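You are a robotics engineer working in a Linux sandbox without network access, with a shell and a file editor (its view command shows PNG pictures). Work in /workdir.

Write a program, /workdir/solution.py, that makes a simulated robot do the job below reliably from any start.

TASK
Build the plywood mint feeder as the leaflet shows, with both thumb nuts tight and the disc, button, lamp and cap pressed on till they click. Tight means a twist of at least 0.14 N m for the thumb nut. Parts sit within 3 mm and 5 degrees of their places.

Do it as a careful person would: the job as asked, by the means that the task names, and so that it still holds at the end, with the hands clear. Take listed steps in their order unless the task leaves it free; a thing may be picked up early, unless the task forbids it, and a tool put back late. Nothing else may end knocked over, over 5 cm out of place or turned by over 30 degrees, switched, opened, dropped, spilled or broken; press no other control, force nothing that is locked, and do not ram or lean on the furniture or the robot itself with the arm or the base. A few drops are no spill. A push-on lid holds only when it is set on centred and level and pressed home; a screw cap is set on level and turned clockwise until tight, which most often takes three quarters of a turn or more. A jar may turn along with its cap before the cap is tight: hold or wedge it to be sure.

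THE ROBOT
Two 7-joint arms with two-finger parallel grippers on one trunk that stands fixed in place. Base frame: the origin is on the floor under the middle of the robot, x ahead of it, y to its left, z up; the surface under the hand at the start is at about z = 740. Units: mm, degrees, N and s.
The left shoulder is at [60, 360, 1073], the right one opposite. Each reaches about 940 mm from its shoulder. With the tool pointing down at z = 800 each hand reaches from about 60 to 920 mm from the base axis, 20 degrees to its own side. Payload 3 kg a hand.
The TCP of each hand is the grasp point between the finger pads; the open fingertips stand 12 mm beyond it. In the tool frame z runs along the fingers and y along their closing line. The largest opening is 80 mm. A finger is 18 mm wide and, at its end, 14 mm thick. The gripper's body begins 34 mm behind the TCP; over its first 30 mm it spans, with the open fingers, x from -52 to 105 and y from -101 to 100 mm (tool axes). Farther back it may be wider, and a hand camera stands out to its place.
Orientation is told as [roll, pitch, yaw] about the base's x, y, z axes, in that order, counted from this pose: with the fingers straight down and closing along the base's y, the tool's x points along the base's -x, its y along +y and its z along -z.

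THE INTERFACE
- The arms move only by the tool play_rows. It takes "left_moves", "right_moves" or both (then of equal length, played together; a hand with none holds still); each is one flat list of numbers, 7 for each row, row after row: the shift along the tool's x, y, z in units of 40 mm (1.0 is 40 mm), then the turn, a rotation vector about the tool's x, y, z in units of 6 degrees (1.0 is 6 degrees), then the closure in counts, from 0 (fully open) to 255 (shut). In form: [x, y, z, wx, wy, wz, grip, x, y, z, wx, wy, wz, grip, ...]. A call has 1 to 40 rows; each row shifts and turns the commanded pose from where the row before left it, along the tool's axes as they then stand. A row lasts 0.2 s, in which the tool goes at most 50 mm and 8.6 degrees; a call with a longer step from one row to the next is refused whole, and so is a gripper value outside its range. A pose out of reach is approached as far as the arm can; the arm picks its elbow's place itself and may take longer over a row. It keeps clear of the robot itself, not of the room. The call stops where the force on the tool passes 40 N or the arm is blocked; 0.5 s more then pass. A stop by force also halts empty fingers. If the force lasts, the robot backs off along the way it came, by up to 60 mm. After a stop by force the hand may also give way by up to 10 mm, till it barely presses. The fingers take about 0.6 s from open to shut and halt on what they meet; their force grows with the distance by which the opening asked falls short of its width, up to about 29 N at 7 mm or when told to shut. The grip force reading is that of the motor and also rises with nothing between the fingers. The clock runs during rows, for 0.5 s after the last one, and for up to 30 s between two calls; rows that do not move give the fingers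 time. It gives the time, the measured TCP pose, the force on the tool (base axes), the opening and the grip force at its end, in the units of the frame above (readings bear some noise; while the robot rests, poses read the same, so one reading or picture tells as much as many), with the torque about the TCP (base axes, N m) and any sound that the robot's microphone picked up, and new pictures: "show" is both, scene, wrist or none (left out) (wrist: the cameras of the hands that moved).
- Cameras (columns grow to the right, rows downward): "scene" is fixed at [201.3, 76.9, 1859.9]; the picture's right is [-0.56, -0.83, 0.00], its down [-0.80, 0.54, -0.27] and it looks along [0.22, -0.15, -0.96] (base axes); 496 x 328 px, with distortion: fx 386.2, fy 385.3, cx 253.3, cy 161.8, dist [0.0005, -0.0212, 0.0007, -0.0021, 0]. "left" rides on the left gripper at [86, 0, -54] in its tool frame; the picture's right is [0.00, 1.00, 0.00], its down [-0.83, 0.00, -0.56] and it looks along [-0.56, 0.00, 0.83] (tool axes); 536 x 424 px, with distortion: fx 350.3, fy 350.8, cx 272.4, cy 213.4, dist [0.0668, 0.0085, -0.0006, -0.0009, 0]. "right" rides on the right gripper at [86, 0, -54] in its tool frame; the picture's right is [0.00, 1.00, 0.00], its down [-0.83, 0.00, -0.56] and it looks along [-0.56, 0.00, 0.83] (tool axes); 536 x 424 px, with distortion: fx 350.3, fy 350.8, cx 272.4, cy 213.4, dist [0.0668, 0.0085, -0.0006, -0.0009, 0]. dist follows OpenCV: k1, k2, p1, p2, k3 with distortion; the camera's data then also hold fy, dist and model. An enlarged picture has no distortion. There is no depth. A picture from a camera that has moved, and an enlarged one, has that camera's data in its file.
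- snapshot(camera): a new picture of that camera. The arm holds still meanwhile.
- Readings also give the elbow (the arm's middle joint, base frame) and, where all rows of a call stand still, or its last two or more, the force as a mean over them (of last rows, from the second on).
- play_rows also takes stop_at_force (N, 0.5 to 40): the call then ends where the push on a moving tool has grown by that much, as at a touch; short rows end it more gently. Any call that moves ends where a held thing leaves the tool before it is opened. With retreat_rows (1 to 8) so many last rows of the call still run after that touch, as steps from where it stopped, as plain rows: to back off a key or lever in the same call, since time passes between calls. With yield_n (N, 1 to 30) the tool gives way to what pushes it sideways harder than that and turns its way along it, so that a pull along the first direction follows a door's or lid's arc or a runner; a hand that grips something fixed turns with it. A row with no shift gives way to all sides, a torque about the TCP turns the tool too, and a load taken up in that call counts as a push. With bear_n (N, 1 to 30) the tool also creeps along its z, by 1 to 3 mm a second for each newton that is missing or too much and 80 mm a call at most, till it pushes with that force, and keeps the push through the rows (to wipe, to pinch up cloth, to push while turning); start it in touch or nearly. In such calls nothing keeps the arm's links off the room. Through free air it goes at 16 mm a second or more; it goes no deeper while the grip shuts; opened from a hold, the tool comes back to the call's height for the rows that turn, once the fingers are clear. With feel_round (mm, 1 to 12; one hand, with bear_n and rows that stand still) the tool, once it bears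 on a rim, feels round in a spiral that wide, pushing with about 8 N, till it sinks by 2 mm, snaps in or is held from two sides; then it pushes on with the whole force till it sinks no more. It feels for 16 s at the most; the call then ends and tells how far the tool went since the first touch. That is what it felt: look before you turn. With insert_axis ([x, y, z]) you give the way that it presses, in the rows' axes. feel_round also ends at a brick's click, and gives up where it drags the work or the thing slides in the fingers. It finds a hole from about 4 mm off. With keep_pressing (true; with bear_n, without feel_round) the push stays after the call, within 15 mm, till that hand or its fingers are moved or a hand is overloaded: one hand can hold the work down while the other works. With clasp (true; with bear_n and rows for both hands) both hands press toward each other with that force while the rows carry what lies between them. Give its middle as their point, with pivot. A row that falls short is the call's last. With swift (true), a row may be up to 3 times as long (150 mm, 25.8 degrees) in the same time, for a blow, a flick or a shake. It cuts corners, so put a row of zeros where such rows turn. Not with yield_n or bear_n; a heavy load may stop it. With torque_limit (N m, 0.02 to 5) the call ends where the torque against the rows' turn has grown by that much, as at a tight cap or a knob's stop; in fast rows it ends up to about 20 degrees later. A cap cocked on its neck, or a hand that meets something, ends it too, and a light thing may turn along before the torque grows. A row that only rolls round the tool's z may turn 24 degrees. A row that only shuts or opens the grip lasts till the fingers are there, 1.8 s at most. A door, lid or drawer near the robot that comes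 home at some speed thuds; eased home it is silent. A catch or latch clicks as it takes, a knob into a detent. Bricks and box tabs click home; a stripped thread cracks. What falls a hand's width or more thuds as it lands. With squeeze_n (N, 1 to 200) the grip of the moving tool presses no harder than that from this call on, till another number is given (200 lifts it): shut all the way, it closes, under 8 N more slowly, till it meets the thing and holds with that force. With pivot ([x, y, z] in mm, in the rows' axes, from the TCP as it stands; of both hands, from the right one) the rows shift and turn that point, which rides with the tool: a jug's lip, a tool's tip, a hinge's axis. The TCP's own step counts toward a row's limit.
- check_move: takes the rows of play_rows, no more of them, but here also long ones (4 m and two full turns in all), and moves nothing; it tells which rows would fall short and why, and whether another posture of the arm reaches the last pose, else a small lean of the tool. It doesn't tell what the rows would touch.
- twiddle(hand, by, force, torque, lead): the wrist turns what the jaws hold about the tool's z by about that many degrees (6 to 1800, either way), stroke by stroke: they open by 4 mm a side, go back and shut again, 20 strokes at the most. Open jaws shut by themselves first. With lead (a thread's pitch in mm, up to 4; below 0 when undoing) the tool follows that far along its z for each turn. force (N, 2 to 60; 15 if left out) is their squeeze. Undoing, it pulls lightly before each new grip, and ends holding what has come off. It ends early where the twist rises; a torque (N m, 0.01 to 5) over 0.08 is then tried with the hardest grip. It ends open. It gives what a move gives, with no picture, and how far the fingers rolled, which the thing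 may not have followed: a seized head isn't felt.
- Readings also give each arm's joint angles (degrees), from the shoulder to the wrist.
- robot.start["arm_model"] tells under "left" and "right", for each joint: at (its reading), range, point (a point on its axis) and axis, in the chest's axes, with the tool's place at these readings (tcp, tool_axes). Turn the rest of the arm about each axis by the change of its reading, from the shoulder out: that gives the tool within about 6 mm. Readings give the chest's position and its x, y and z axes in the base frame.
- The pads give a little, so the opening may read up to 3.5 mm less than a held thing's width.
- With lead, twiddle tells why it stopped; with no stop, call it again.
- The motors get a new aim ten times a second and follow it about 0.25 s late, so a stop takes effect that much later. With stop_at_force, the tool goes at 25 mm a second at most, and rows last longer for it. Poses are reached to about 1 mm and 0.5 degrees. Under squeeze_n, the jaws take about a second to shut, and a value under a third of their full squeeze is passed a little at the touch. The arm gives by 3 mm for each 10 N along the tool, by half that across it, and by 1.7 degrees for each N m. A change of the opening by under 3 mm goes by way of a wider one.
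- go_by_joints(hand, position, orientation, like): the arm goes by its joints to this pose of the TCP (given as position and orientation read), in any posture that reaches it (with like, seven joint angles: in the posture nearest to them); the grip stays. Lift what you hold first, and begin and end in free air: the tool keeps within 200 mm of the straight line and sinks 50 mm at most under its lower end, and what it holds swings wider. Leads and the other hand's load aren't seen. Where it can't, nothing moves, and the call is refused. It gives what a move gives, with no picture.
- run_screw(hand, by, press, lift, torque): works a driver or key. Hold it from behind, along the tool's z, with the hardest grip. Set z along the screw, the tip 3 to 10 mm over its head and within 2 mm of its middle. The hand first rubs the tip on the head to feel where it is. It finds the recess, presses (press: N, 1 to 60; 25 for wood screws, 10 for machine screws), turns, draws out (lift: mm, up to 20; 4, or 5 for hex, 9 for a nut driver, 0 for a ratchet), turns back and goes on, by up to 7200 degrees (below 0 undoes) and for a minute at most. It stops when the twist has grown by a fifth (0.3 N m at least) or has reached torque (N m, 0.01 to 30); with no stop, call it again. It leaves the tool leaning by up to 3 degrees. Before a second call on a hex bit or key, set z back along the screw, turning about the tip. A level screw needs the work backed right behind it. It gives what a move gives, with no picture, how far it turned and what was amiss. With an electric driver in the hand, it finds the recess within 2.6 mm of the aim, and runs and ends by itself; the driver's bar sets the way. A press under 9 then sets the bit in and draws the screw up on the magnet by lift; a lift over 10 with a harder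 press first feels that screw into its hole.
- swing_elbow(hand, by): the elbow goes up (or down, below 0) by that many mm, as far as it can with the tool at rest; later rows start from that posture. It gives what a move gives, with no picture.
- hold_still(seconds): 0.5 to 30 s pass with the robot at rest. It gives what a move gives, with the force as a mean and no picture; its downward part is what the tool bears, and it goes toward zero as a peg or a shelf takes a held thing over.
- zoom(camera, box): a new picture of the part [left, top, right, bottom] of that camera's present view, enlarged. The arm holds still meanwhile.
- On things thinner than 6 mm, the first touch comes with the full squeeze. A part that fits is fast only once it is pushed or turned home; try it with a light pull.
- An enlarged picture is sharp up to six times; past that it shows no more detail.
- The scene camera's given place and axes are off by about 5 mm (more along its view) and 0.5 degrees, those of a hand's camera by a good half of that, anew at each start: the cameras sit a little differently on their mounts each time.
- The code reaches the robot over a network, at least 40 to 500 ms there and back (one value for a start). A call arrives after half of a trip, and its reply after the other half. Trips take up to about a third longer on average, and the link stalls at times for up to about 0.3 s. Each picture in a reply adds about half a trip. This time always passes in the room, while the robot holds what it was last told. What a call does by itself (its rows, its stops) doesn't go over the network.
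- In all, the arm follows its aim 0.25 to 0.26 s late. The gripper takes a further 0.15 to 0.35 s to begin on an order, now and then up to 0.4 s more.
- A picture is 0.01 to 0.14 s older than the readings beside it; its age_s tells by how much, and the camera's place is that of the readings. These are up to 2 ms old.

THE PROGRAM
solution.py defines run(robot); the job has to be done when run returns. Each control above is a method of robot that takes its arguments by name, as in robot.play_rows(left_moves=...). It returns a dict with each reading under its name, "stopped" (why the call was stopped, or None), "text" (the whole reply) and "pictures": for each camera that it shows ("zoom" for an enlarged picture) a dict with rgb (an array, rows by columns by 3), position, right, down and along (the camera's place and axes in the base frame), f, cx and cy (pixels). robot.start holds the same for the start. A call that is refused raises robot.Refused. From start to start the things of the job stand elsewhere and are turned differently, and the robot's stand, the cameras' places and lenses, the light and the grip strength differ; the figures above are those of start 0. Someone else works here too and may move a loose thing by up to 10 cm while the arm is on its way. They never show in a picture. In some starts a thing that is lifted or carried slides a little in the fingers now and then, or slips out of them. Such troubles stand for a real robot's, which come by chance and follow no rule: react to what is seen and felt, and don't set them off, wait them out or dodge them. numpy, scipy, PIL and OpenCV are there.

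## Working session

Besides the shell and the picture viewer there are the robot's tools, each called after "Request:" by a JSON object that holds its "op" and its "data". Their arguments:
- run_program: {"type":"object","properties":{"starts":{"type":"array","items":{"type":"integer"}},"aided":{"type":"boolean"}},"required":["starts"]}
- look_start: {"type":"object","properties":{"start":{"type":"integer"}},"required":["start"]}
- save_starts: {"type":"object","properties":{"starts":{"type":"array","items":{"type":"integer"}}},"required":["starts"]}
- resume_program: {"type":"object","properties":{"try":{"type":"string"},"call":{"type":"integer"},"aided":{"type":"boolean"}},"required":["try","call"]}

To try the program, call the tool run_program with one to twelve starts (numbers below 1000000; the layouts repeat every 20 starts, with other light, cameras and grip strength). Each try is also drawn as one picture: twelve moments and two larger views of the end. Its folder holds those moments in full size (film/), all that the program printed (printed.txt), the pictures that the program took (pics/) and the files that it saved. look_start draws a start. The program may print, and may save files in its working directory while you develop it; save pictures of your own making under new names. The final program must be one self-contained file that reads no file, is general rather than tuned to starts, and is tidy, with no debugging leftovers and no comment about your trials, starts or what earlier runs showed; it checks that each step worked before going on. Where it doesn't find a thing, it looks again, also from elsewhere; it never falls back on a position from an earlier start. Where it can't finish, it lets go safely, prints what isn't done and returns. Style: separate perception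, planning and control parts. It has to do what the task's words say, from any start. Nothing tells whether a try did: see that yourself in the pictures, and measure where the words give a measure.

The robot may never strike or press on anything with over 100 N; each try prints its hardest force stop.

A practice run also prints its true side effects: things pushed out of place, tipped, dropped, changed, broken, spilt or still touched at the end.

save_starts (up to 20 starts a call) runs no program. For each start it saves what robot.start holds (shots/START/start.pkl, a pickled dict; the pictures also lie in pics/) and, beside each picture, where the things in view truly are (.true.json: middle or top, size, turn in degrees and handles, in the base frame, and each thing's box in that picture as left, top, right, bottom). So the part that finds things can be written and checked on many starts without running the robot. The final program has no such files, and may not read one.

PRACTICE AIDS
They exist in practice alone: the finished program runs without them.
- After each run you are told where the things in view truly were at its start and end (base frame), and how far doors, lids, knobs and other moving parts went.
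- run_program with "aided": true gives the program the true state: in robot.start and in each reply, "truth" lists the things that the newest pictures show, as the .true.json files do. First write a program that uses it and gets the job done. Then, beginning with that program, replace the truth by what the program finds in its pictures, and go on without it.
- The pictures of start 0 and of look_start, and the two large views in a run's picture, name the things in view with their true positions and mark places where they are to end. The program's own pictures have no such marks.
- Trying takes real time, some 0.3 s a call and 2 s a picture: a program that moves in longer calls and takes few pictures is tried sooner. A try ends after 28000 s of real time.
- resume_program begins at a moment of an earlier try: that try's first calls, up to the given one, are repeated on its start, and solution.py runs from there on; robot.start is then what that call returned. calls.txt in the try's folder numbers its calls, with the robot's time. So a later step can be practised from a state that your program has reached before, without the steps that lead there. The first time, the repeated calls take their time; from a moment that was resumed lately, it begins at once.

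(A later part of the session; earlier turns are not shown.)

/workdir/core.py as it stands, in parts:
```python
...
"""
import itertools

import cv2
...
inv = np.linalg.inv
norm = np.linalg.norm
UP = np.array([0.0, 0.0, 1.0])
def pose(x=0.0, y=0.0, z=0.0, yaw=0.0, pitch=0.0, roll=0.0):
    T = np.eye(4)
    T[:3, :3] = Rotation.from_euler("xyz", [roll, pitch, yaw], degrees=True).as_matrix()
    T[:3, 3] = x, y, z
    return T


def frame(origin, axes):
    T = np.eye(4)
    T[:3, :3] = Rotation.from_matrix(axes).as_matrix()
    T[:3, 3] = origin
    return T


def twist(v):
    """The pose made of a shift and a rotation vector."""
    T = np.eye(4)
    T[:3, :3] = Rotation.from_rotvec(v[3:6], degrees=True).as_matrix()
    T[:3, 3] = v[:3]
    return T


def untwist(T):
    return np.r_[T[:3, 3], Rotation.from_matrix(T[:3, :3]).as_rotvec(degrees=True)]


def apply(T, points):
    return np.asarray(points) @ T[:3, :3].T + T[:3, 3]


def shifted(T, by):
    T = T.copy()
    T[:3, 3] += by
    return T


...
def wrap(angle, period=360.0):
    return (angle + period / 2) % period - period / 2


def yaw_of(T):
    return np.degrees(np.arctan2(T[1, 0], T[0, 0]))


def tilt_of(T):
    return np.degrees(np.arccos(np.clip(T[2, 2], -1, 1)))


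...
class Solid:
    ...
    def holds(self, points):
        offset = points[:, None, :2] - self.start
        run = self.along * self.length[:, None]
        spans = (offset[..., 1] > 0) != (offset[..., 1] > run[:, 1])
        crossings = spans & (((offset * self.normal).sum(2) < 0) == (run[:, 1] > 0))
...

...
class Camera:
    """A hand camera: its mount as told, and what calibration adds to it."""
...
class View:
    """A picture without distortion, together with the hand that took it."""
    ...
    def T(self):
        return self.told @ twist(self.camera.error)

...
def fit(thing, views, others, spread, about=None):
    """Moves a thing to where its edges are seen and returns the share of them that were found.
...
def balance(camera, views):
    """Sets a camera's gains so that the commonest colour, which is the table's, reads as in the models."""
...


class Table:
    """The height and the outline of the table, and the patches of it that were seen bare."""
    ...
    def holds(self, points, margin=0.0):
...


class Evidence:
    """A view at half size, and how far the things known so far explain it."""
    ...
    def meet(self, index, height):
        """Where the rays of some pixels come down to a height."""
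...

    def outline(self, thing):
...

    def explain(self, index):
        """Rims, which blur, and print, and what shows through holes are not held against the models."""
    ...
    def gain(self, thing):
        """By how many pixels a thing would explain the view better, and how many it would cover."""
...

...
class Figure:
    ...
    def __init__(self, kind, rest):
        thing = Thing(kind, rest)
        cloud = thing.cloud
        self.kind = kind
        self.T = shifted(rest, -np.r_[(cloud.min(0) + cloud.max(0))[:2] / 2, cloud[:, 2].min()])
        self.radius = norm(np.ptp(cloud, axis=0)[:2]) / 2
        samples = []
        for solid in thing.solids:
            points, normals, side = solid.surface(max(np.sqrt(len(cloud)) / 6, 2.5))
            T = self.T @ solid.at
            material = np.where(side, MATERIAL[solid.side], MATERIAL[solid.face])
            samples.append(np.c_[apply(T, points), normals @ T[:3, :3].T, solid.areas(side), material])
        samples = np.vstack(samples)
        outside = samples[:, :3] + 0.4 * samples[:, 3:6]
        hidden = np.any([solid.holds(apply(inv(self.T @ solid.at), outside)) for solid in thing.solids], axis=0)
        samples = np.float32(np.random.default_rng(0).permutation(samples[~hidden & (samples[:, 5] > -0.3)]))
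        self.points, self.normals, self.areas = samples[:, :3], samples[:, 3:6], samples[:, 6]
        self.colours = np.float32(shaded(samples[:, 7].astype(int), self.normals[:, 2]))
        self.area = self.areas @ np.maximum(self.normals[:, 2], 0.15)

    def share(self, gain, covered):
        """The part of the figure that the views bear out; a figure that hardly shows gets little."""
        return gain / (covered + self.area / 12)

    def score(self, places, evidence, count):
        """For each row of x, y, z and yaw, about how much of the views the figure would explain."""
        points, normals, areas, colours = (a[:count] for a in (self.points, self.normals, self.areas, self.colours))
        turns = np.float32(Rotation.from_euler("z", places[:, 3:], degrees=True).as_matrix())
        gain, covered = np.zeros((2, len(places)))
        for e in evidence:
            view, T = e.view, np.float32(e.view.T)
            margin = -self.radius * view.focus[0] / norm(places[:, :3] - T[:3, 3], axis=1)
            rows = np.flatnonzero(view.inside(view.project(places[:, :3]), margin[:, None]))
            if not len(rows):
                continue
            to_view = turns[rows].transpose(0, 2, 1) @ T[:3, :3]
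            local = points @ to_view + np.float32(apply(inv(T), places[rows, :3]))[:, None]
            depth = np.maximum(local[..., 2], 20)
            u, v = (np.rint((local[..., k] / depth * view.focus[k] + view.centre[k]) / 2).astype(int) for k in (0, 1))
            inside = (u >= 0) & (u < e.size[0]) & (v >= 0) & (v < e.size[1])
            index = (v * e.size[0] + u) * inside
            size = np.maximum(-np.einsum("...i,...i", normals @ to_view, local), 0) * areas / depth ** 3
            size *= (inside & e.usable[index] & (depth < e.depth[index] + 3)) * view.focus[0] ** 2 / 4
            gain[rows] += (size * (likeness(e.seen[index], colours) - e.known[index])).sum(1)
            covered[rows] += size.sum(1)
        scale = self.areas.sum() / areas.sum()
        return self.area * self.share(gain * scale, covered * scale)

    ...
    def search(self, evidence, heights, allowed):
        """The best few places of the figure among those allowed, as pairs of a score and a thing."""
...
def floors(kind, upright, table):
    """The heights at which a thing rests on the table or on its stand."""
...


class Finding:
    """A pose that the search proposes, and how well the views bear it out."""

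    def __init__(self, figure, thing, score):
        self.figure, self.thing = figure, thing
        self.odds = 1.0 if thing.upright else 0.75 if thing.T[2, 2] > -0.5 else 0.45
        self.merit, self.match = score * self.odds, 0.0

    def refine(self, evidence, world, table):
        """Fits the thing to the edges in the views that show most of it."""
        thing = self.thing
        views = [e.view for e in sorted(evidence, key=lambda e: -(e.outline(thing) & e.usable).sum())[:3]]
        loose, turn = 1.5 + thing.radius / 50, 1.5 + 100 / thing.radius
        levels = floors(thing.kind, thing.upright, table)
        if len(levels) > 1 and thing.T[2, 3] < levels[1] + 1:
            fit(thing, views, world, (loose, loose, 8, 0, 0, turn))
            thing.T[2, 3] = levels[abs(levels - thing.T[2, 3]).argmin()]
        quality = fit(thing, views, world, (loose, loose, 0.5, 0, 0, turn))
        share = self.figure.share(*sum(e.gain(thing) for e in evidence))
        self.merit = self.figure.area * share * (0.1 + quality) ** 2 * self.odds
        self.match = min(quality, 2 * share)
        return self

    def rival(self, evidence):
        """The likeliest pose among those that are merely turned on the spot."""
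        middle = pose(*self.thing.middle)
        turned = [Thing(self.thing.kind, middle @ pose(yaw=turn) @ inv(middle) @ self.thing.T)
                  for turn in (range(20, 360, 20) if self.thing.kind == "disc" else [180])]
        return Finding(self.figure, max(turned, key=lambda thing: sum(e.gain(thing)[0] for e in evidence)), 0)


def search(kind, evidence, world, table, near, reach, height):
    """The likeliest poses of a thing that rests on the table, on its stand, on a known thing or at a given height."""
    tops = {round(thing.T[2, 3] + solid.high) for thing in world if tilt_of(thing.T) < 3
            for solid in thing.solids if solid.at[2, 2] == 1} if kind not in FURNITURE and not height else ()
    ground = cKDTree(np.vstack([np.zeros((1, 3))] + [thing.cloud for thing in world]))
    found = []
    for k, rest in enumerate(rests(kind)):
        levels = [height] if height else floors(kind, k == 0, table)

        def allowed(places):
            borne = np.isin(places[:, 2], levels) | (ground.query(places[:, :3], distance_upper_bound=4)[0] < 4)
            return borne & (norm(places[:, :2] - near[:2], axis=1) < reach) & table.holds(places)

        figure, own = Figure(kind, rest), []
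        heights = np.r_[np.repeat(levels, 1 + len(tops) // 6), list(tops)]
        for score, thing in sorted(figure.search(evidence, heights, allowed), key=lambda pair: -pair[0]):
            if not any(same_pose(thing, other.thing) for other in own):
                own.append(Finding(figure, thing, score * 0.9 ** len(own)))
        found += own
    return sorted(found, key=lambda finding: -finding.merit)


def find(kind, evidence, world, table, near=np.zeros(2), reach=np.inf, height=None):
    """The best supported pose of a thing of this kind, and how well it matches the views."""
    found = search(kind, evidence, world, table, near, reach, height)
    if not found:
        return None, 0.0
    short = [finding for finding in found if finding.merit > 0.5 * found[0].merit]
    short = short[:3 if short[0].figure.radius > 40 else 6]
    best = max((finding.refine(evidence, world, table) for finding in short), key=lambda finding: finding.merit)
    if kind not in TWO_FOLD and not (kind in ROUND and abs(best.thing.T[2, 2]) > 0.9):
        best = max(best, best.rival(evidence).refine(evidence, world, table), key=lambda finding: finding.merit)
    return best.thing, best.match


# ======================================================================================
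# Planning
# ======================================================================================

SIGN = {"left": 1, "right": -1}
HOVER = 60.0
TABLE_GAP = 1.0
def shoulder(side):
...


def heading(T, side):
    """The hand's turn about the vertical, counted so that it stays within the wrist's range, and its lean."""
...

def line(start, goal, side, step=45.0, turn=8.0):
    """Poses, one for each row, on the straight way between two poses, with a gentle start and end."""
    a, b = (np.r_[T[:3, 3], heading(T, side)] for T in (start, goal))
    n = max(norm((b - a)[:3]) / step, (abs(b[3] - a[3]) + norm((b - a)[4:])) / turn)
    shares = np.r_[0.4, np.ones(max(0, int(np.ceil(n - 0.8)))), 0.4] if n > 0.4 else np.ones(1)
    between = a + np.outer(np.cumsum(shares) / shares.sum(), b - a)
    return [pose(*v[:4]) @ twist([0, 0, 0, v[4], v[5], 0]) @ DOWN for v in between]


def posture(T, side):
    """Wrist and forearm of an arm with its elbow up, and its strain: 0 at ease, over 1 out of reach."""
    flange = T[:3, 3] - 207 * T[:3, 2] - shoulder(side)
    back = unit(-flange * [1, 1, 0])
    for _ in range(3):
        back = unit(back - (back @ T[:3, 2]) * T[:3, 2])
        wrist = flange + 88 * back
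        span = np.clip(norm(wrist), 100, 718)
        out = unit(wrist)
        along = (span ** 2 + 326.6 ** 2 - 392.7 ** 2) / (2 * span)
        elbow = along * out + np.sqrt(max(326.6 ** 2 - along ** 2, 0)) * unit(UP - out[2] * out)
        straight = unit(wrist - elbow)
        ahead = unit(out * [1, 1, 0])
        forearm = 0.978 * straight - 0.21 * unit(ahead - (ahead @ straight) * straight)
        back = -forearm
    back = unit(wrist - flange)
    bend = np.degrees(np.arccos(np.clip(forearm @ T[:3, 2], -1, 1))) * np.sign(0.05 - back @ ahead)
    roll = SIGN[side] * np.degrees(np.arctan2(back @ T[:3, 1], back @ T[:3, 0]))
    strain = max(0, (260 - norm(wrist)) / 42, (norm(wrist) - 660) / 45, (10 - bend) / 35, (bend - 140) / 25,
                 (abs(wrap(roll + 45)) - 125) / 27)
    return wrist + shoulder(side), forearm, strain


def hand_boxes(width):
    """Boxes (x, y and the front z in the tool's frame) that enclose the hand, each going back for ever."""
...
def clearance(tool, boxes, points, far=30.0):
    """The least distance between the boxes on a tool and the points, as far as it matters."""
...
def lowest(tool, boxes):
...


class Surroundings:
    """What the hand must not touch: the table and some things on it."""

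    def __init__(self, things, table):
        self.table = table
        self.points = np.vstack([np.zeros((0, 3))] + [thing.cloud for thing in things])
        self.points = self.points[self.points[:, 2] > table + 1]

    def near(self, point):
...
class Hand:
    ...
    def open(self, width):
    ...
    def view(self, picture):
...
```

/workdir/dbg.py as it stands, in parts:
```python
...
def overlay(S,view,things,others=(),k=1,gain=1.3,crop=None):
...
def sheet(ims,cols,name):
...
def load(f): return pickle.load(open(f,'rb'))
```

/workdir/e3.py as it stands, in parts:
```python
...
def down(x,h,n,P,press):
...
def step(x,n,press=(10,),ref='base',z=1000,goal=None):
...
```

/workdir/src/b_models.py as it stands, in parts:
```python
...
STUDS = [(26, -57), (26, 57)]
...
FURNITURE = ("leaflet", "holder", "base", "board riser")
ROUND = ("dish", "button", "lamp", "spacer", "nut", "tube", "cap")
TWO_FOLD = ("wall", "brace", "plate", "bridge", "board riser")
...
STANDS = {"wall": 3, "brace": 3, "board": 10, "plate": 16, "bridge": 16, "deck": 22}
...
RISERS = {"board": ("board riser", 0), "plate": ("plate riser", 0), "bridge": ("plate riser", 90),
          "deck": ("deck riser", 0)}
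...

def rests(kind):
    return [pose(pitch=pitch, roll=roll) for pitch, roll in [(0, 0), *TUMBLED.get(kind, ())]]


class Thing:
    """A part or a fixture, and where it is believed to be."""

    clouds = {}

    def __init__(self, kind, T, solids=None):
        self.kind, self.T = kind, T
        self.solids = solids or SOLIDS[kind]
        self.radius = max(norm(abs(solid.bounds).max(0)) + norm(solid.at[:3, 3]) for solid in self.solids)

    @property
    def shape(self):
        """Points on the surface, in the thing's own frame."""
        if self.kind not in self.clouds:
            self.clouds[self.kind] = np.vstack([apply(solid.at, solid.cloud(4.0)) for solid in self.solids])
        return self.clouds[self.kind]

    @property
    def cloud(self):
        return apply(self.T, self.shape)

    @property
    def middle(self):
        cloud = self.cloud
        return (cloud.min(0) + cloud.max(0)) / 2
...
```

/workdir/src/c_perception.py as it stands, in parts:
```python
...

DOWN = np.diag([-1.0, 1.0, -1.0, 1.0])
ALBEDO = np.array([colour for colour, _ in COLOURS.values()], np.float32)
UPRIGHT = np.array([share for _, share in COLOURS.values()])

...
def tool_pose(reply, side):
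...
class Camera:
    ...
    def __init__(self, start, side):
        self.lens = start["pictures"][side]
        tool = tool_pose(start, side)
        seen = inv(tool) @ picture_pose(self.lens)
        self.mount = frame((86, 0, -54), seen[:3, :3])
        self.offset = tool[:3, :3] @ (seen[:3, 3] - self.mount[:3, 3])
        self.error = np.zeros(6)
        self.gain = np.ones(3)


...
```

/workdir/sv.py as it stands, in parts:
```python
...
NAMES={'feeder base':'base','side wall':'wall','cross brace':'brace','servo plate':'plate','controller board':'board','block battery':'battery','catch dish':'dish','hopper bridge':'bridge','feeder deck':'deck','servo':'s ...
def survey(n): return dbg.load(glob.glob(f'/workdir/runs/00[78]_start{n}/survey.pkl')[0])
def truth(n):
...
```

```bash
cd /workdir && git init -q 2>/dev/null; mv src/f_control.py src/g_control.py; mv src/e_planning.py src/f_planning.py; python3 - <<'E'
p='src/a_geometry.py';s=open(p).read()
s=s.replace('import itertools\n','import functools\nimport itertools\n')
open(p,'w').write(s)

p='src/b_models.py';s=open(p).read()
s=s.replace('''def rests(kind):''','''# What stands on the table, from the large to the small, which is the order in which it is looked for.
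KIT = {"leaflet": 1, "base": 1, "deck": 1, "holder": 1, "wall": 2, "disc": 1, "bridge": 1, "plate": 1, "brace": 2,
       "board": 1, "dish": 1, "cap": 1, "servo": 1, "tube": 1, "battery": 1, "nut": 2, "button": 1, "lamp": 1,
       "spacer": 2}


class Step:
    """A step of the leaflet.

    The part has its seat on the base and is located by its mate.  It goes in by the depth called entry,
    is pushed with the given forces if it has to be, and ends at rest, with a click or screwed down.
    """

    def __init__(self, kind, seat, mate, entry, end="rest", pushes=(8, 12)):
        self.kind, self.seat, self.mate = kind, pose(*seat), mate
        self.entry, self.end, self.pushes = entry, end, pushes
        self.turns = range(0, 360, 30 if kind in ROUND else 180 if kind in TWO_FOLD else 360)


STEPS = [
    Step("dish", (-10, -36, 7), "base", 5),
    Step("battery", (-78, 0, 7), "base", 5),
    Step("board", (0, 34, 17), "base", 5),
    *[Step("wall", (x, 0, 3.5), "base", 9) for x in (50, -50)],
    *[Step("brace", (0, y, 61.5), "base", 30) for y in (54, -54)],
    Step("plate", (0, 0, 73.5), "base", 18),
    Step("servo", (0, 0, 53), "plate", 27),
    Step("deck", (0, 0, 91.7), "base", 6),
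    Step("button", (73, -22, 79.8), "deck", 18, "click", (6, 8)),
    Step("lamp", (73, 22, 79.8), "deck", 18, "click", (6, 8)),
    Step("disc", (-10, 0, 98.5), "servo", 8, "click", (8, 14, 20)),
    *[Step("spacer", (x, y, 97.7), "deck", 39) for x, y in STUDS],
    Step("bridge", (26, 0, 122.5), "deck", 14),
    *[Step("nut", (x, y, 128.5), "deck", 9, "screw", (8,)) for x, y in STUDS],
    Step("tube", (26, 0, 104), "bridge", 25, pushes=(6, 8)),
    Step("cap", (26, 0, 181), "tube", 10, "click", (8, 14, 20)),
]
THREAD = 4.8
PITCH = 0.8


def rests(kind):''')
s=s.replace('''    @property
    def upright(self):''','''    @property
    def bulk(self):
        """About the area that the thing shows from any side."""
        return np.prod(np.ptp(self.shape, axis=0)) ** (2 / 3)

    @property
    def upright(self):''')
open(p,'w').write(s)

p='src/d_search.py';s=open(p).read()
s=s.replace('''        self.area = self.areas @ np.maximum(self.normals[:, 2], 0.15)

    def share(self, gain, covered):
        """The part of the figure that the views bear out; a figure that hardly shows gets little."""
        return gain / (covered + self.area / 12)
''','')
s=s.replace('''        self.kind = kind
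        self.T = shifted(rest''','''        self.kind, self.bulk = kind, thing.bulk
        self.T = shifted(rest''')
s=s.replace('''        return self.area * self.share(gain * scale, covered * scale)''','''        return gain * scale / np.sqrt(covered * scale + self.bulk / 8)''')
s=s.replace('about how much of the views the figure would explain."""','how much better the figure would explain the views."""')
a=s.index('class Finding');b=s.index('def search(kind')
s=s[:a]+'''class Finding:
    """A pose of a thing; its merit ranks it among others, and its match, up to 1, tells how sure it is."""

    def __init__(self, thing, score=0.0):
        self.thing = thing
        self.odds = 1.0 if thing.upright else 0.75 if thing.T[2, 2] > -0.5 else 0.45
        self.merit, self.match, self.gain = score * self.odds, 0.0, 0.0

    def refine(self, evidence, world, table):
        """Fits the thing to the edges in the views that show most of it."""
        thing = self.thing
        views = [e.view for e in sorted(evidence, key=lambda e: -(e.outline(thing) & e.usable).sum())[:3]]
        loose, turn = 1.5 + thing.radius / 50, 1.5 + 100 / thing.radius
        levels = floors(thing.kind, thing.upright, table)
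        if len(levels) > 1 and len(views) > 1 and thing.T[2, 3] < levels[1] + 1:
            fit(thing, views, world, (loose, loose, 8, 0, 0, turn))
            thing.T[2, 3] = levels[abs(levels - thing.T[2, 3]).argmin()]
        quality = fit(thing, views, world, (loose, loose, 0, 0, 0, turn))
        self.gain, covered = sum(e.gain(thing) for e in evidence)
        covered += thing.bulk / 8
        self.merit = self.gain / np.sqrt(covered) * (0.1 + quality) ** 2 * self.odds
        self.match = min(quality, 2 * self.gain / covered)
        return self

    def rival(self, evidence):
        """The likeliest pose among those that are merely turned on the spot."""
        middle = pose(*self.thing.middle)
        turned = [Thing(self.thing.kind, middle @ pose(yaw=turn) @ inv(middle) @ self.thing.T)
                  for turn in (range(15, 360, 15) if self.thing.kind == "disc" else [180])]
        return Finding(max(turned, key=lambda thing: sum(e.gain(thing)[0] for e in evidence)))


'''+s[b:]
s=s.replace("Finding(figure, thing, score","Finding(thing, score")
a=s.index('def find(kind')
s=s[:a]+'''def find(kind, evidence, world, table, near=np.zeros(2), reach=np.inf, height=None):
    """The best supported finding of a thing of this kind; one without a match if there is none."""
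    found = search(kind, evidence, world, table, near, reach, height)
    if not found:
        return Finding(Thing(kind, np.eye(4)))
    short = [finding for finding in found if finding.merit >= 0.5 * found[0].merit]
    short = short[:3 if found[0].thing.radius > 50 else 6]
    best = max((finding.refine(evidence, world, table) for finding in short), key=lambda finding: finding.merit)
    if kind not in TWO_FOLD and not (kind in ROUND and abs(best.thing.T[2, 2]) > 0.9):
        best = max(best, best.rival(evidence).refine(evidence, world, table), key=lambda finding: finding.gain)
    return best
'''
open(p,'w').write(s)
E
cat > src/e_scene.py <<'E'


# ======================================================================================
# Perception: what is known of the table
# ======================================================================================

SURE = 0.5
PLAUSIBLE = 0.28


class Scene:
    """The fixtures, the loose parts and the feeder as far as it is built."""

    def __init__(self, table):
        self.table = table
        self.things = []
        self.seats = {}

    def of(self, kind):
        return [thing for thing in self.things if thing.kind == kind]

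    def without(self, *things):
        return [thing for thing in self.things if thing not in things]

    def loose(self, kind=None):
        kinds = [kind] if kind else [step.kind for step in STEPS]
        return [thing for thing in self.without(*self.seats) if thing.kind in kinds]

    def fitted(self, kind):
        return next((part for part in self.seats if part.kind == kind), None)

    def missing(self):
        return [kind for kind, count in KIT.items() if len(self.of(kind)) < count]

    @property
    def reference(self):
        """The part of the feeder that shows best from above."""
        return self.fitted("deck") or self.fitted("base")

    def goal(self, step, turn=0):
        """Where the part of a step belongs; its mate locates it once that is fitted."""
        mate = self.fitted(step.mate) or self.reference
        return mate.T @ inv(self.seats[mate]) @ step.seat @ pose(yaw=turn)

    def level(self, part, T):
        """A fitted part's pose with the height and the level that its seat gives it."""
        return pose(*T[:2, 3], self.table.height + self.seats[part][2, 3], yaw_of(T))

    def move_feeder(self, T):
        change = T @ inv(self.reference.T)
        for part in self.seats:
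            part.T = change @ part.T

    def sight_feeder(self, view, least):
        """Corrects the feeder's pose, and that of each part that locates another, if it shows well enough."""
        seen = Thing(self.reference.kind, self.level(self.reference, self.reference.T))
        if fit(seen, [view], self.without(self.reference), (1.5, 1.5, 0.3, 0, 0, 1)) < least:
            return False
        self.move_feeder(seen.T)
        for kind in {step.mate for step in STEPS if not self.fitted(step.kind)} - {"base", "deck"}:
            mate = self.fitted(kind)
            seen = mate and Thing(kind, mate.T)
            if mate and fit(seen, [view], self.without(mate), (0.6, 0.6, 0, 0, 0, 0.4)) > SURE:
                mate.T = seen.T
        return True

    def seek_feeder(self, views):
        """Finds the feeder again after it has been moved."""
        if any(self.sight_feeder(view, 0.7) for view in views):
            return True
        old, world = self.reference.T, self.without(*self.seats)
        evidence = [Evidence(view, world, self.table) for view in views]
        height = self.level(self.reference, old)[2, 3]
        found = find(self.reference.kind, evidence, world, self.table, old[:2, 3], 160, height)
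        if not found.gain > 0:
            return False
        self.move_feeder(found.thing.T @ pose(yaw=180 * (abs(yaw_of(inv(old) @ found.thing.T)) > 90)))
        if any(self.sight_feeder(view, SURE) for view in views):
            return True
        self.move_feeder(old)
        return False

    def sight(self, part, view, reach):
        """Corrects a loose part's pose if it shows where it was, or within some reach of there."""
        world = self.without(part)
        evidence = [Evidence(view, world, self.table)]
        best = Finding(Thing(part.kind, part.T)).refine(evidence, world, self.table)
        if best.match < SURE:
            other = find(part.kind, evidence, world, self.table, part.middle, reach)
            best = other if other.merit > 1.3 * best.merit else best
        if best.match > PLAUSIBLE:
            part.T = best.thing.T
        return best.match > PLAUSIBLE

    def sight_held(self, part, view, doubtful):
        """Corrects the pose of a part in the hand, which may have slid, and tells how well it shows."""
        best = 0.0
        for spread in (1, 0.4, 1, 0.5, 1.2, 1), (3, 0.5, 4, 1.5, 7, 3):
            if best < 0.8 or doubtful:
                seen = Thing(part.kind, part.T)
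                quality = fit(seen, [view], self.without(part), spread, view.tool)
                if quality > best + 0.08:
                    best, part.T = quality, seen.T
        return best

    def sight_fitted(self, part, view):
        """Whether a part that has just been fitted shows within the tolerance of its place."""
        seen = Thing(part.kind, part.T)
        quality = fit(seen, [view], self.without(part), (1, 1, 1, 1, 1, 1))
        off = untwist(inv(part.T) @ seen.T)
        part.T = self.level(part, seen.T if quality > SURE else part.T)
        return quality > 0.4 and norm(off[:3]) < 3 and norm(off[3:]) < 4

    def take_stock(self, views, closer):
        """Checks the loose parts against new views and looks for all that is missing.

        For a doubtful finding it asks closer(point) for one more view.
        """
        before = self.loose()
        self.things = self.without(*before)
        evidence = [Evidence(view, self.things, self.table) for view in views]
        for kind, count in KIT.items():
            known = [part for part in before if part.kind == kind]
            for _ in range(count - len(self.of(kind))):
                found = Finding(known.pop()).refine(evidence, self.things, self.table) if known else None
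                if not found or found.match < SURE:
                    found = find(kind, evidence, self.things, self.table)
                looked = []
                while kind not in FURNITURE and 0 < found.match < SURE and len(looked) < 3:
                    if any(norm(found.thing.middle - point) < 30 for point in looked):
                        break
                    looked.append(found.thing.middle)
                    evidence += [Evidence(view, self.things, self.table) for view in closer(looked[-1])]
                    found = find(kind, evidence, self.things, self.table)
                if found.match > PLAUSIBLE:
                    self.add(found.thing, evidence)

    def add(self, thing, evidence):
        """Takes in a thing together with the stand that goes with it."""
        self.things.append(thing)
        if thing.kind == "base":
            self.seats[thing] = np.eye(4)
        stands = self.stands(thing, evidence)
        self.things += stands
        for e, new in itertools.product(evidence, [thing, *stands]):
            e.add(new)

    def stands(self, part, evidence):
        name, turn = RISERS.get(part.kind, (part.kind + " rack", 0))
        if part.kind not in STANDS or part.kind in self.stood:
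            return []
        height = self.table.height
        raised = [other for other in self.of(part.kind) if abs(other.T[2, 3] - height - STANDS[part.kind]) < 2]
        if len(raised) < KIT[part.kind]:
            found = find(name, evidence, self.things, self.table) if name in FURNITURE else None
            self.stood.update([part.kind] if found else [])
            return [found.thing] if found and found.match > PLAUSIBLE else []
        self.stood.add(part.kind)
        stand = Thing(name, pose(*np.mean([other.T[:2, 3] for other in raised], 0), height, yaw_of(part.T) + turn))
        if part.kind not in RISERS:
            Finding(stand).refine(evidence, self.things, self.table)
            for other in raised:
                Finding(other).refine(evidence, [stand, *self.without(other)], self.table)
        return [stand]
E
sed -i 's/        self.seats = {}$/        self.seats = {}\n        self.stood = set()/' src/e_scene.py
cat > t11.py <<'E'
import os;os.environ['OMP_NUM_THREADS']=os.environ['OPENBLAS_NUM_THREADS']='1'
from core import *
from sv import *
import sys,time,pickle,core
cv2.setNumThreads(1)
def views(n):
    S=survey(n);C={s:Camera(S[0],s) for s in SIGN}
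    V=[View(r['pictures'][s],C[s],80) for r in S for s in SIGN]
    for c in C.values(): balance(c,[v for v in V if v.camera is c])
    for s in SIGN: C[s].error=dbg.load('cal.pkl')[n][s]
    return V
def short(t): return '%d/%d'%(tilt_of(t.T),t.T[2,3]-740+.5)
if __name__=='__main__':
  for n in map(int,sys.argv[1:]):
    V=views(n);t0=time.time();S=Scene(Table(V,740.));T=truth(n);out=[];M={};f0=core.find
    def spy(*a,**k): r=f0(*a,**k);M[r.thing]=r.match;return r
    core.find=spy;cl=[]
    S.take_stock(V,lambda p:cl.append(p) or []);core.find=f0
    for t in S.things:
        k=t.kind;s=M.get(t,1)
        tt=[(norm(np.array(o['centre'])-t.middle),o) for o in T if NAMES.get(o['name'])==k];d,o=min(tt,key=lambda a:a[0]) if tt else (-1,None)
        dy=0 if o is None or k in ROUND or tilt_of(t.T)>5 else wrap(yaw_of(t.T)-o['yaw'],180 if k in TWO_FOLD else 360)
        if len(sys.argv)==2: print('%-10s'%k,t.T[:3,3].round(0),short(t),'err %.0f %.0f'%(d,dy),'%.2f'%s)
        elif (d>4 and k!='nut') or abs(dy)>8 or s<.5 or tilt_of(t.T)>5 or (k in ROUND and t.T[2,3]>741): out.append('%s %s e%.0f y%.0f q%.2f'%(k,short(t),d,dy,s))
    print(n,'%.0fs'%(time.time()-t0),'closer',len(cl),'missing',S.missing(),'; '.join(out),flush=True);pickle.dump([(t.kind,t.T) for t in S.things],open(f'v/w{n}.pkl','wb'))
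    if len(sys.argv)==2: dbg.sheet([dbg.overlay(core,v,S.things) for v in V],4,'v/a.png')
E
python3 mk.py && (python3 t11.py 20 21 22 23 24 25 26 27 28 29 > o1.txt 2>&1 & python3 t11.py 30 31 32 33 34 35 36 37 38 39 > o2.txt 2>&1 &) ; sleep 1; echo started
```

```text
started
```

```bash
cd /workdir && python3 - <<'E'
p='src/f_planning.py';s=open(p).read()
s=s.replace('''# Planning
''','''# Planning: reach, clearance and ways through the air
''')
a=s.index('def line(');b=s.index('def posture')
s=s[:a]+'''def line(start, goal, side, step=45.0, bent=False):
    """Poses, one for each row, on the way between two poses: straight, or bent round the shoulder."""
    a, b = (np.r_[T[:3, 3], heading(T, side)] for T in (start, goal))
    centre = complex(*shoulder(side)[:2])
    first, last = (complex(*v[:2]) - centre for v in (a, b))
    length = np.hypot(abs(np.log(last / first)) * max(abs(first), abs(last)), b[2] - a[2]) if bent else norm((b - a)[:3])
    n = max(length / step, (abs(b[3] - a[3]) + norm((b - a)[4:])) / 8)
    shares = np.r_[0.4, np.ones(max(0, int(np.ceil(n - 0.8)))), 0.4] if n > 0.4 else np.ones(1)
    shares = np.cumsum(shares) / shares.sum()
    between = a + np.outer(shares, b - a)
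    if bent:
        curve = centre + first * (last / first) ** shares
        between[:, :2] = np.c_[curve.real, curve.imag]
    return [pose(*v[:4]) @ twist([0, 0, 0, v[4], v[5], 0]) @ DOWN for v in between]


'''+s[b:]
a=s.index('class Surroundings')
s=s[:a]+'''def hand_cloud():
    boxes = [*hand_boxes(80), *hand_boxes(0)[:3], (-70, 70, -70, 70, -170), (-70, 70, -70, 70, -230)]
    return np.array([(x, y, z) for x0, x1, y0, y1, z in boxes
                     for x in np.linspace(x0, x1, int((x1 - x0) / 25) + 2)
                     for y in np.linspace(y0, y1, int((y1 - y0) / 25) + 2)])


HAND_CLOUD = hand_cloud()


class Roof:
    """The heights above which a hand travels: clear of known things, and of unknown ones of the kit's size."""

    CELL = 10.0
    SIZE = (200, 260)

    def __init__(self, things, table):
        self.heights = np.full(self.SIZE, table + 90, np.float32)
        for thing in things:
            np.maximum.at(self.heights, self.cells(thing.cloud), thing.cloud[:, 2])
        self.heights = cv2.dilate(self.heights, np.ones((5, 5))) + 20

    def cells(self, points):
        return tuple(np.clip(np.int32((points[:, :2] + [500, 1300]) / self.CELL), 0, np.array(self.SIZE) - 1).T)

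    def lift(self, tool, load=()):
        """By how much a hand with these points of a load would have to rise to be clear."""
        points = apply(tool, np.vstack([HAND_CLOUD, *load]))
        return (self.heights[self.cells(points)] - points[:, 2]).max()

    def flight(self, start, goal, side, load=()):
        """Poses, one for each row, on a way up, round the shoulder above everything, and down."""
        if norm((goal - start)[:2, 3]) < 10 and norm(untwist(inv(start) @ goal)[3:]) < 6:
            return line(start, goal, side)
        across = [start, *line(start, goal, side, bent=True)]
        height = max(T[2, 3] + self.lift(T, load) for T in across)
        across = [shifted(T, max(0, height - T[2, 3]) * UP) for T in across]
        return line(start, across[0], side) + across[1:] + line(across[-1], goal, side)


def camera_stand(x, y, z, pitch):
    """The tool's pose that puts its camera at a place."""
    tool = pose(pitch=pitch) @ DOWN
    return shifted(tool, np.array([x, y, z]) - apply(tool, MOUNT))


def sweep_poses(table, close):
    """Pairs of poses from which the two hands see the whole table between them."""
    rows = [(600, 410, 20), (370, 410, 34)] if not close else [(560, 300, 10), (470, 300, 30), (340, 300, 34)]
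    across = np.linspace(90, 470, 4 if close else 3)
    return [{"left": camera_stand(x, y, table + z, pitch), "right": camera_stand(x, y - 560, table + z, pitch)}
            for k, (x, z, pitch) in enumerate(rows) for y in across[::(-1) ** k]]


def viewpoints(point, distance, side, mount, roof, lean=20):
    """Poses, in the order of the wrist's turn, from which a hand looks at a point."""
    found = []
    for yaw in range(0, 360, 20):
        tool = pose(yaw=yaw, pitch=lean) @ DOWN
        camera = tool @ mount
        tool = shifted(tool, point - apply(camera, (0, 0, distance)))
        tool = shifted(tool, -camera[:3, 2] * max(0, roof.lift(tool)))
        if posture(tool, side)[2] < 0.5 and roof.lift(tool) < 10:
            found.append(tool)
    return sorted(found, key=lambda tool: heading(tool, side)[0])


class Surroundings:
    """What the hand must not touch: the table and some things on it."""

    def __init__(self, things, table):
        self.table = table
        self.points = np.vstack([np.zeros((0, 3))] + [thing.cloud for thing in things])
        self.points = self.points[self.points[:, 2] > table + 1]

    def near(self, point):
        """Only what a hand that works at this point could meet."""
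        part = Surroundings([], self.table)
        radius = norm(self.points[:, :2] - point[:2], axis=1)
        height = self.points[:, 2] - self.table
        part.points = self.points[radius < np.minimum(160 + 1.5 * height, 330)]
        return part

    def room(self, tool, width):
        """The clearance of a hand that comes straight down to a pose, or 0 where it is too near the table."""
        boxes = hand_boxes(width)
        if min(lowest(tool, boxes[:6]) - TABLE_GAP, lowest(tool, boxes[6:]) - 4) < self.table:
            return 0.0
        room = 8.0
        for height in (0, 15, 35, 60, 110) if tool[2, 2] > -0.99 else (0,):
            room = room and clearance(shifted(tool, height * UP), boxes, self.points, room)
        return room

    def reach_cost(self, tool, side):
        """The price of an arm's way down to a pose; endless if it cannot, or if its forearm would touch."""
        wrist, forearm, strain = posture(tool, side)
        if strain <= 1:
            strain = max(strain, *(posture(shifted(tool, height * UP), side)[2] for height in (HOVER, 2 * HOVER)))
        to = self.points[self.points[:, 2] > wrist[2] - 70] - wrist
        apart = norm(to - np.clip(to @ forearm, -300, 0)[:, None] * forearm, axis=1)
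        if strain > 1 or (apart < 70).any():
            return np.inf
        return 2 * strain + max(0, -SIGN[side] * tool[1, 3] - 100) / 100


# ======================================================================================
# Planning: grips and transfers
# ======================================================================================

class Grip:
    """A way to hold a part: the tool's pose in the part's frame, and the width between the pads."""

    def __init__(self, T, width, cost):
        self.T, self.width, self.cost = T, width, cost


ANY_WAY = range(0, 180, 15)
# For each part: the middle of the grip, the headings of the closing line, the width and a price.
HOLDS = {
    "dish": [((0, 0, 13), ANY_WAY, 51.8, 0)],
    "battery": [((0, 1.5, 11.5), [0], 26, 0)],
    "board": [((-1, 0, 1.5), [0], 70, 0), ((0, 0, 4), [90], 46, 1), ((-28, 0, 9.5), [0], 15.8, 2),
              ((-28, 0, 7), [90], 11.8, 2)],
    "wall": [((0, 0, 63), [0], 6, 0), ((0, -32, 78), [0], 6, 1), ((0, 32, 78), [0], 6, 1)],
    "brace": [((x, 0, 22), [90], 6, abs(x) / 30) for x in (-25, 0, 25)],
    "plate": [*[((x, 0, 4), [90], 42.2, abs(x) / 30) for x in (-25, 0, 25)],
              *[((x, 0, 4), [0], 41.5, 2) for x in (-41.25, 41.25)]],
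    "servo": [((0, 0, 34.5), [90], 19.6, 0), ((0, 0, 28), [0], 54, 3)],
    "deck": [((x, y, 30), [np.degrees(np.arctan2(y, x)) + turn], 4.7, abs(turn) / 20)
             for x, y in STUDS for turn in (-20, 0, 20)],
    "button": [((0, 0, 28), ANY_WAY, 16.2, 0), ((0, 0, 20), [0], 19.1, 3)],
    "lamp": [((0, 0, 26), ANY_WAY, 16.2, 0), ((0, 0, 20), [0], 19.1, 3)],
    "disc": [((0, 0, 13), ANY_WAY, 21.9, 0)],
    "spacer": [((0, 0, 18), ANY_WAY, 12.9, 0)],
    "bridge": [*[((0, y, 4), [0], 40.1, abs(y) / 30) for y in (-25, 0, 25)],
               *[((0, y, 4), [90], 58, 1.5) for y in (-40, 40)]],
    "nut": [((0, 0, 9), ANY_WAY, 19.6, 0)],
    "tube": [((0, 0, 68), ANY_WAY, 27.9, 0)],
    "cap": [((0, 0, 7), ANY_WAY, 33.9, 0)],
}
STRAIGHT, SLANTED, STEEP = (0,), (-30, -15, 15, 30), (-65, -60, -55, -50, -45, 45, 50, 55, 60, 65)


@functools.lru_cache(None)
def grips(kind, tilts):
    """The grips on a part that lean by these angles and leave the fingers clear of it."""
    shape = Thing(kind, np.eye(4)).shape
    found = []
    for middle, headings, width, price in HOLDS[kind]:
        turns = [turn + side for turn in (headings[:1] if tilts == STEEP else headings) for side in (90, 270)]
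        for turn, tilt, depth in itertools.product(turns, tilts, (3, 6, 8.5)):
            T = pose(*middle, turn, tilt) @ DOWN @ pose(z=-depth)
            if clearance(T, hand_boxes(width + 1), shape, 1.0) > 0.2:
                found.append(Grip(T, width, price + min(abs(tilt), 30) / 8 + (depth - 3) / 10))
    return sorted(found, key=lambda grip: grip.cost)


class Transfer:
    """A plan: one hand takes a part by a grip, with its fingers so wide open, and brings it to a goal."""

    def __init__(self, part, side, grip, gap, room, cost, goal=None):
        self.part, self.side, self.grip, self.gap = part, side, grip, gap
        self.room, self.cost, self.goal = room, cost, goal
        self.taken = part.T @ grip.T

    def resembles(self, other):
        """At how many of its two ends this plan holds the hand much as another does."""
        ends = (self.taken, other.taken), (self.goal @ self.grip.T, other.goal @ other.grip.T)
        return sum(norm(untwist(inv(a) @ b)) < 25 for a, b in ends) * (self.side == other.side)


def room_cost(room):
    return 4 / room if room >= 1 else np.inf


def takings(part, tilts, around):
    """The ways to take a part where it is, as transfers without a goal."""
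    near = around.near(part.middle)
    for grip in grips(part.kind, tilts):
        tool = part.T @ grip.T
        if abs(tool[2, 1]) > 0.13 or tool[2, 2] > -0.4:
            continue
        reach = {side: near.reach_cost(tool, side) for side in SIGN}
        if min(reach.values()) == np.inf:
            continue
        rooms = {gap: near.room(tool, gap) for gap in {min(grip.width + extra, 80) for extra in (5, 12)}}
        cost, gap = min((room_cost(room) + 4 / (gap - grip.width), gap) for gap, room in rooms.items())
        for side in SIGN:
            if cost + reach[side] < np.inf:
                yield Transfer(part, side, grip, gap, rooms[gap], grip.cost + cost + reach[side])


def transfers(ways, goals, around):
    """The ways of taking a part that also bring it to one of the goals, the best first."""
    near = around.near(goals[0][:3, 3])
    found, known = [], {}
    for way, goal in itertools.product(ways, goals):
        tool = goal @ way.grip.T
        key = way.side, way.grip.width, *np.round(tool[:3].ravel(), 1)
        if key not in known:
            known[key] = near.reach_cost(tool, way.side)
            known[key] += known[key] < np.inf and room_cost(near.room(tool, way.grip.width + 5))
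        if known[key] < np.inf:
            cost = way.cost + known[key] + tilt_of(goal) / 4
            found.append(Transfer(way.part, way.side, way.grip, way.gap, way.room, cost, goal))
    return sorted(found, key=lambda transfer: transfer.cost)


def seatings(scene, part, step, things):
    """The transfers that bring a part to its seat among these things."""
    around = Surroundings([thing for thing in things if thing is not part], scene.table.height)
    goals = [scene.goal(step, turn) for turn in step.turns]
    found = []
    for tilts in (STRAIGHT, SLANTED) if part.upright else ():
        if not found or found[0].cost > 5:
            found = sorted(found + transfers(takings(part, tilts, around), goals, around), key=lambda way: way.cost)
    return found


def feeder_before(scene, step):
    """The fixtures and the feeder as they will stand when a step is due."""
    built = [Thing(earlier.kind, scene.goal(earlier)) for earlier in STEPS[:STEPS.index(step)]]
    return [*scene.without(*scene.loose(), *scene.seats), scene.fitted("base"), *built]


def any_takings(part, around):
    for tilts in (STRAIGHT, SLANTED) if part.upright else (STEEP,):
        yield from takings(part, tilts, around)


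def threatened(scene, part, step):
    """Whether the feeder will have grown so that the hand has no room to take a part when its step is due."""
    around = Surroundings(feeder_before(scene, step), scene.table.height)
    return not any(way.room > 2.5 for way in any_takings(part, around))


def free_spots(scene, part):
    """Places on the bare table, well away from everything, the nearest to a part first."""
    table = scene.table
    cells, space = table.cells[::6, ::6].reshape(-1, 3), table.space[::6, ::6].ravel()
    size = norm(np.ptp(part.shape, axis=0)[:2]) / 2
    cells = cells[(space > size + 15) & table.holds(cells, size + 30)]
    apart = cKDTree(np.vstack([thing.cloud[:, :2] for thing in scene.without(part)])).query(cells[:, :2])[0] - size
    cost = norm(cells - part.middle, axis=1) - 4 * np.minimum(apart, 80)
    usable = (apart > 25) & (norm((cells - scene.reference.T[:3, 3])[:, :2], axis=1) > 220)
    usable &= np.any([abs(norm((cells - shoulder(side))[:, :2], axis=1) - 500) < 160 for side in SIGN], axis=0)
    spots = []
    for cell in cells[usable][cost[usable].argsort()]:
        if all(norm(cell - spot) > 70 for spot in spots):
            spots.append(cell)
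    return spots[:10]


def relocations(scene, part, step, things):
    """The transfers that stand a part upright on a free spot, from where it can be fitted when its step is due."""
    around = Surroundings([thing for thing in things if thing is not part], scene.table.height)
    ways = sorted(any_takings(part, around), key=lambda way: way.cost)[:30]
    leans = [(0, 0)] if part.upright or part.kind in ("wall", "brace") else itertools.product(range(-14, 15, 7), (0, 3))
    rests_on = [pose(z=drop - apply(pose(roll=lean), part.shape)[:, 2].min(), roll=lean) for lean, drop in leans]
    for spot in free_spots(scene, part) if ways and part.kind not in ("wall", "brace") else ():
        found = transfers(ways, [pose(*spot, yaw) @ rest for yaw in range(0, 360, 30) for rest in rests_on], around)
        for way in found:
            way.cost += (way.goal[2, 3] - spot[2]) / 3
        for yaw in list({round(yaw_of(way.goal)): 0 for way in found})[:1 if part.kind in ROUND else 6]:
            if seatings(scene, Thing(part.kind, pose(*spot, yaw)), step, feeder_before(scene, step)):
                return [way for way in found if part.kind in ROUND or round(yaw_of(way.goal)) == yaw]
    return []


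def blockers(scene, part, step):
    """Loose parts that keep the hand from a part or from its seat, each alone or all together."""
    def free(*gone):
        return (seatings if part.upright else relocations)(scene, part, step, scene.without(*gone))

    def distance(other):
        return min(norm(other.cloud - point, axis=1).min() for point in (part.middle, scene.goal(step)[:3, 3]))

    near = sorted((other for other in scene.loose() if other is not part and distance(other) < 160), key=distance)
    return ([other for other in near if free(other)] or near) if near and free(*near) else []
'''
open(p,'w').write(s)
p='src/c_perception.py';s=open(p).read()
s=s.replace('''DOWN = np.diag([-1.0, 1.0, -1.0, 1.0])
''','''DOWN = np.diag([-1.0, 1.0, -1.0, 1.0])
MOUNT = np.array([86.0, 0.0, -54.0])
''').replace('frame((86, 0, -54), seen','frame(MOUNT, seen')
open(p,'w').write(s)
E
cat > src/g_control.py <<'E'


# ======================================================================================
# Control
# ======================================================================================

class Setback(Exception):
    """Something has not gone as planned, and the step has to be taken up afresh."""


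class Load:
    """A part in the hand: its pose in the tool's frame, where it came from, and its width between the pads."""

    def __init__(self, part, tool, width):
        self.part, self.origin, self.width = part, part.T, width
        self.T = inv(tool) @ part.T

    @property
    def cloud(self):
        return apply(self.T, self.part.shape)


class Hand:
    """One arm with its gripper and its camera."""

    def __init__(self, robot, side, readings):
        self.robot, self.side, self.readings = robot, side, readings
        self.camera = Camera(readings, side)
        self.roll_range = readings["arm_model"][side]["range"][6]
        self.closure = 0
        self.bias = np.zeros(3)
        self.load = None
        self.sounds = ""

    def reading(self, name):
        return np.array(self.readings[f"{self.side}_{name}"])

    @property
    def tool(self):
        return shifted(tool_pose(self.readings, self.side), self.bias)

    @property
    def width(self):
        return float(self.reading("width"))

    @property
    def holding(self):
        return self.load is not None and self.width > max(self.load.width - 4, 1.5)

    @property
    def roll_left(self):
        """How far the wrist can still turn clockwise."""
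        angle = self.reading("joint angles")[6]
        return self.roll_range[1] - angle if self.side == "right" else angle - self.roll_range[0]

    def rows(self, path):
        steps = [untwist(inv(a) @ b) for a, b in zip([self.tool] + path, path)]
        return [[*map(float, v / [40, 40, 40, 6, 6, 6]), self.closure] for v in steps]

    def moves(self, rows):
        return {self.side + "_moves": [number for row in rows for number in row]}

    def send(self, rows, **options):
        """Plays rows; tells whether they ended at a touch that the options asked for."""
        for first in range(0, len(rows), 40):
            reply = self.robot.play_rows(**self.moves(rows[first:first + 40]), **options)
            self.readings.update(reply)
            self.sounds += reply.get("heard", "")
            stopped = reply["stopped"]
            if self.load and not self.holding:
                raise Setback(f"the {self.load.part.kind} has left the {self.side} hand")
            if stopped and "asked" not in stopped and "feel_round" not in options:
                raise Setback(stopped)
            if stopped:
                return True
        return False

    def can_follow(self, path):
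        return "every row is in reach" in self.robot.check_move(**self.moves(self.rows(path)))["text"]

    def move(self, *goals, step=25.0, **options):
        goals = [self.tool, *goals]
        return self.send(self.rows([T for a, b in zip(goals, goals[1:]) for T in line(a, b, self.side, step)]), **options)

    def rise(self, height, **options):
        return self.move(shifted(self.tool, height * UP), **options)

    def arrived(self, goal):
        off = untwist(inv(goal) @ self.tool)
        return norm(off[:3]) < 4 and norm(off[3:]) < 2

    def fly(self, goal, roof):
        """Goes to a pose by a way above everything."""
        self.closure = 255 if self.load else 0
        for _ in range(2):
            self.send(self.rows(roof.flight(self.tool, goal, self.side, [self.load.cloud] if self.load else [])))
            if self.arrived(goal):
                return
        raise Setback(f"the {self.side} arm does not reach its goal")

    def wait(self, rows=1, **options):
        return self.send([[0.0] * 6 + [self.closure]] * rows, **options)

    def set_opening(self, width):
        """The fingers go to this width in the next rows."""
        self.closure = int(np.clip(round(255 * (1 - width / 80)), 0, 255))

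    def view(self, picture):
        view = View(picture, self.camera, self.width)
        self.bias += 0.3 * (view.tool[:3, 3] - self.tool[:3, 3])
        if self.load:
            self.load.part.T = view.tool @ self.load.T
        return view

    def look(self, points=None):
        """A picture, enlarged to the part of the view that holds these points."""
        lens = self.camera.lens
        size = np.array(lens["rgb"].shape[1::-1], float)
        if points is not None:
            local = apply(inv(self.tool @ self.camera.mount @ twist(self.camera.error)), points)
            pixels = np.clip(local[:, :2] / np.maximum(local[:, 2:], 1) * lens["f"] + [lens["cx"], lens["cy"]], 0, size)
            half = size / 2 * max(((np.ptp(pixels, axis=0) + 40) / size).max(), 1 / 4)
            if half[0] < 0.45 * size[0]:
                centre = np.clip((pixels.min(0) + pixels.max(0)) / 2, half, size - 1 - half)
                corners = [float(v) for v in (*(centre - half), *(centre + half))]
                return self.view(self.robot.zoom(camera=self.side, box=corners)["pictures"]["zoom"])
        return self.view(self.robot.snapshot(camera=self.side)["pictures"][self.side])

    def grasp(self, part, grip, gap):
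        """Comes down on a part from above, grips it and lifts it clear."""
        goal = part.T @ grip.T
        self.set_opening(gap)
        self.move(shifted(goal, (HOVER - 15) * UP), goal, stop_at_force=6)
        if norm((self.tool - goal)[:3, 3]) > 1.2:
            self.move(goal, stop_at_force=6)
        if norm((self.tool - goal)[:3, 3]) > 2.5:
            raise Setback(f"the fingers touch something on their way to the {part.kind}")
        self.closure = 255
        self.wait()
        if not max(grip.width - 4.5, 1.5) < self.width < grip.width + 3:
            raise Setback(f"the fingers do not close on the {part.kind} as they should")
        load = Load(part, self.tool, self.width)
        load.T[1, 3] = inv(grip.T)[1, 3]
        self.load = load
        if self.rise(30, stop_at_force=12):
            raise Setback(f"the {part.kind} is caught")

    def release(self):
        """Lets go and rises clear."""
        self.load = None
        self.set_opening(self.width + 8)
        self.wait()
        self.rise(HOVER, step=15)

    def align(self, goal):
        """Corrects the pose till the held part is sideways where the goal wants it."""
        points = self.load.cloud[::7]
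        if self.load.part.kind in ROUND:
            points = apply(self.load.T, [(0, 0, 0)])
        for _ in range(4):
            off = norm((apply(self.tool, points) - apply(goal, points))[:, :2], axis=1).max()
            if off < 0.3 + self.load.part.radius / 400 or self.move(goal, stop_at_force=4):
                return

    def insert(self, seat, entry, pushes, click=False):
        """Lowers the held part onto a seat, by touch, and tells whether it has gone home."""
        goal = seat @ inv(self.load.T)
        self.sounds = ""

        def gap():
            return self.tool[2, 3] - goal[2, 3]

        def home():
            return "snap" in self.sounds if click else gap() < 1.2

        def push(force):
            if not home():
                self.rise(-max(gap(), 0) - 1.5 - 0.35 * force, step=2 if gap() > 4 else 1, stop_at_force=force)

        mouth = shifted(goal, (entry + 3) * UP)
        if not self.move(mouth, stop_at_force=4):
            self.align(mouth)
        for force in (4, *pushes):
            push(force)
            if force == 8 == pushes[0] and not home() and 2.5 < gap() < entry + 3:
                self.wait(2, bear_n=8, feel_round=2.5)
                push(4)
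        return home() if click else gap() < 2.2

    def screw(self):
        """Spins the held nut down its stud, stroke by stroke, and tightens it; tells whether it is tight."""
        def rolls(angle, count):
            return [[0, 0, 0, 0, 0, angle / 6, self.closure]] * count

        def regrip(turned, count):
            self.set_opening(27)
            centred = shifted(self.tool, start - PITCH * turned / 360 * UP - self.tool[:3, 3])
            rows = rolls(0, 1) + self.rows([centred]) + rolls(-24, count)
            self.closure = 255
            self.send(rows + rolls(0, 1) + [[0, 0, 0.02, 0, 0, 0, 255]])

        start = np.r_[apply(self.tool, self.load.T[:3, 3])[:2], self.tool[2, 3]]
        turned, full = 0.0, 360 * THREAD / PITCH
        while turned < 1.6 * full:
            before = self.roll_left
            seated = self.send(rolls(24, int(np.clip((before - 20) // 24, 0, 11))), torque_limit=0.08)
            turned += before - self.roll_left
            regrip(min(turned, full), int(np.clip(((130 if seated else 290) - self.roll_left) // 24, 0, 11)))
            if seated and not self.rise(-1.5, stop_at_force=5) < 0 and self.send(rolls(1, 70), torque_limit=TIGHT):
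                return turned > 0.7 * full and "crack" not in self.sounds
        return False
E
cat o1.txt o2.txt
```

```text
20 61s closer 4 missing [] servo 0/0 e0 y2 q0.44; battery 0/0 e1 y-0 q0.35; button 0/0 e0 y0 q0.43; lamp 0/0 e-1 y0 q0.48
30 66s closer 5 missing ['button', 'spacer'] brace 0/3 e0 y0 q0.49; brace 0/3 e0 y0 q0.30; lamp 0/0 e-1 y0 q0.43
```

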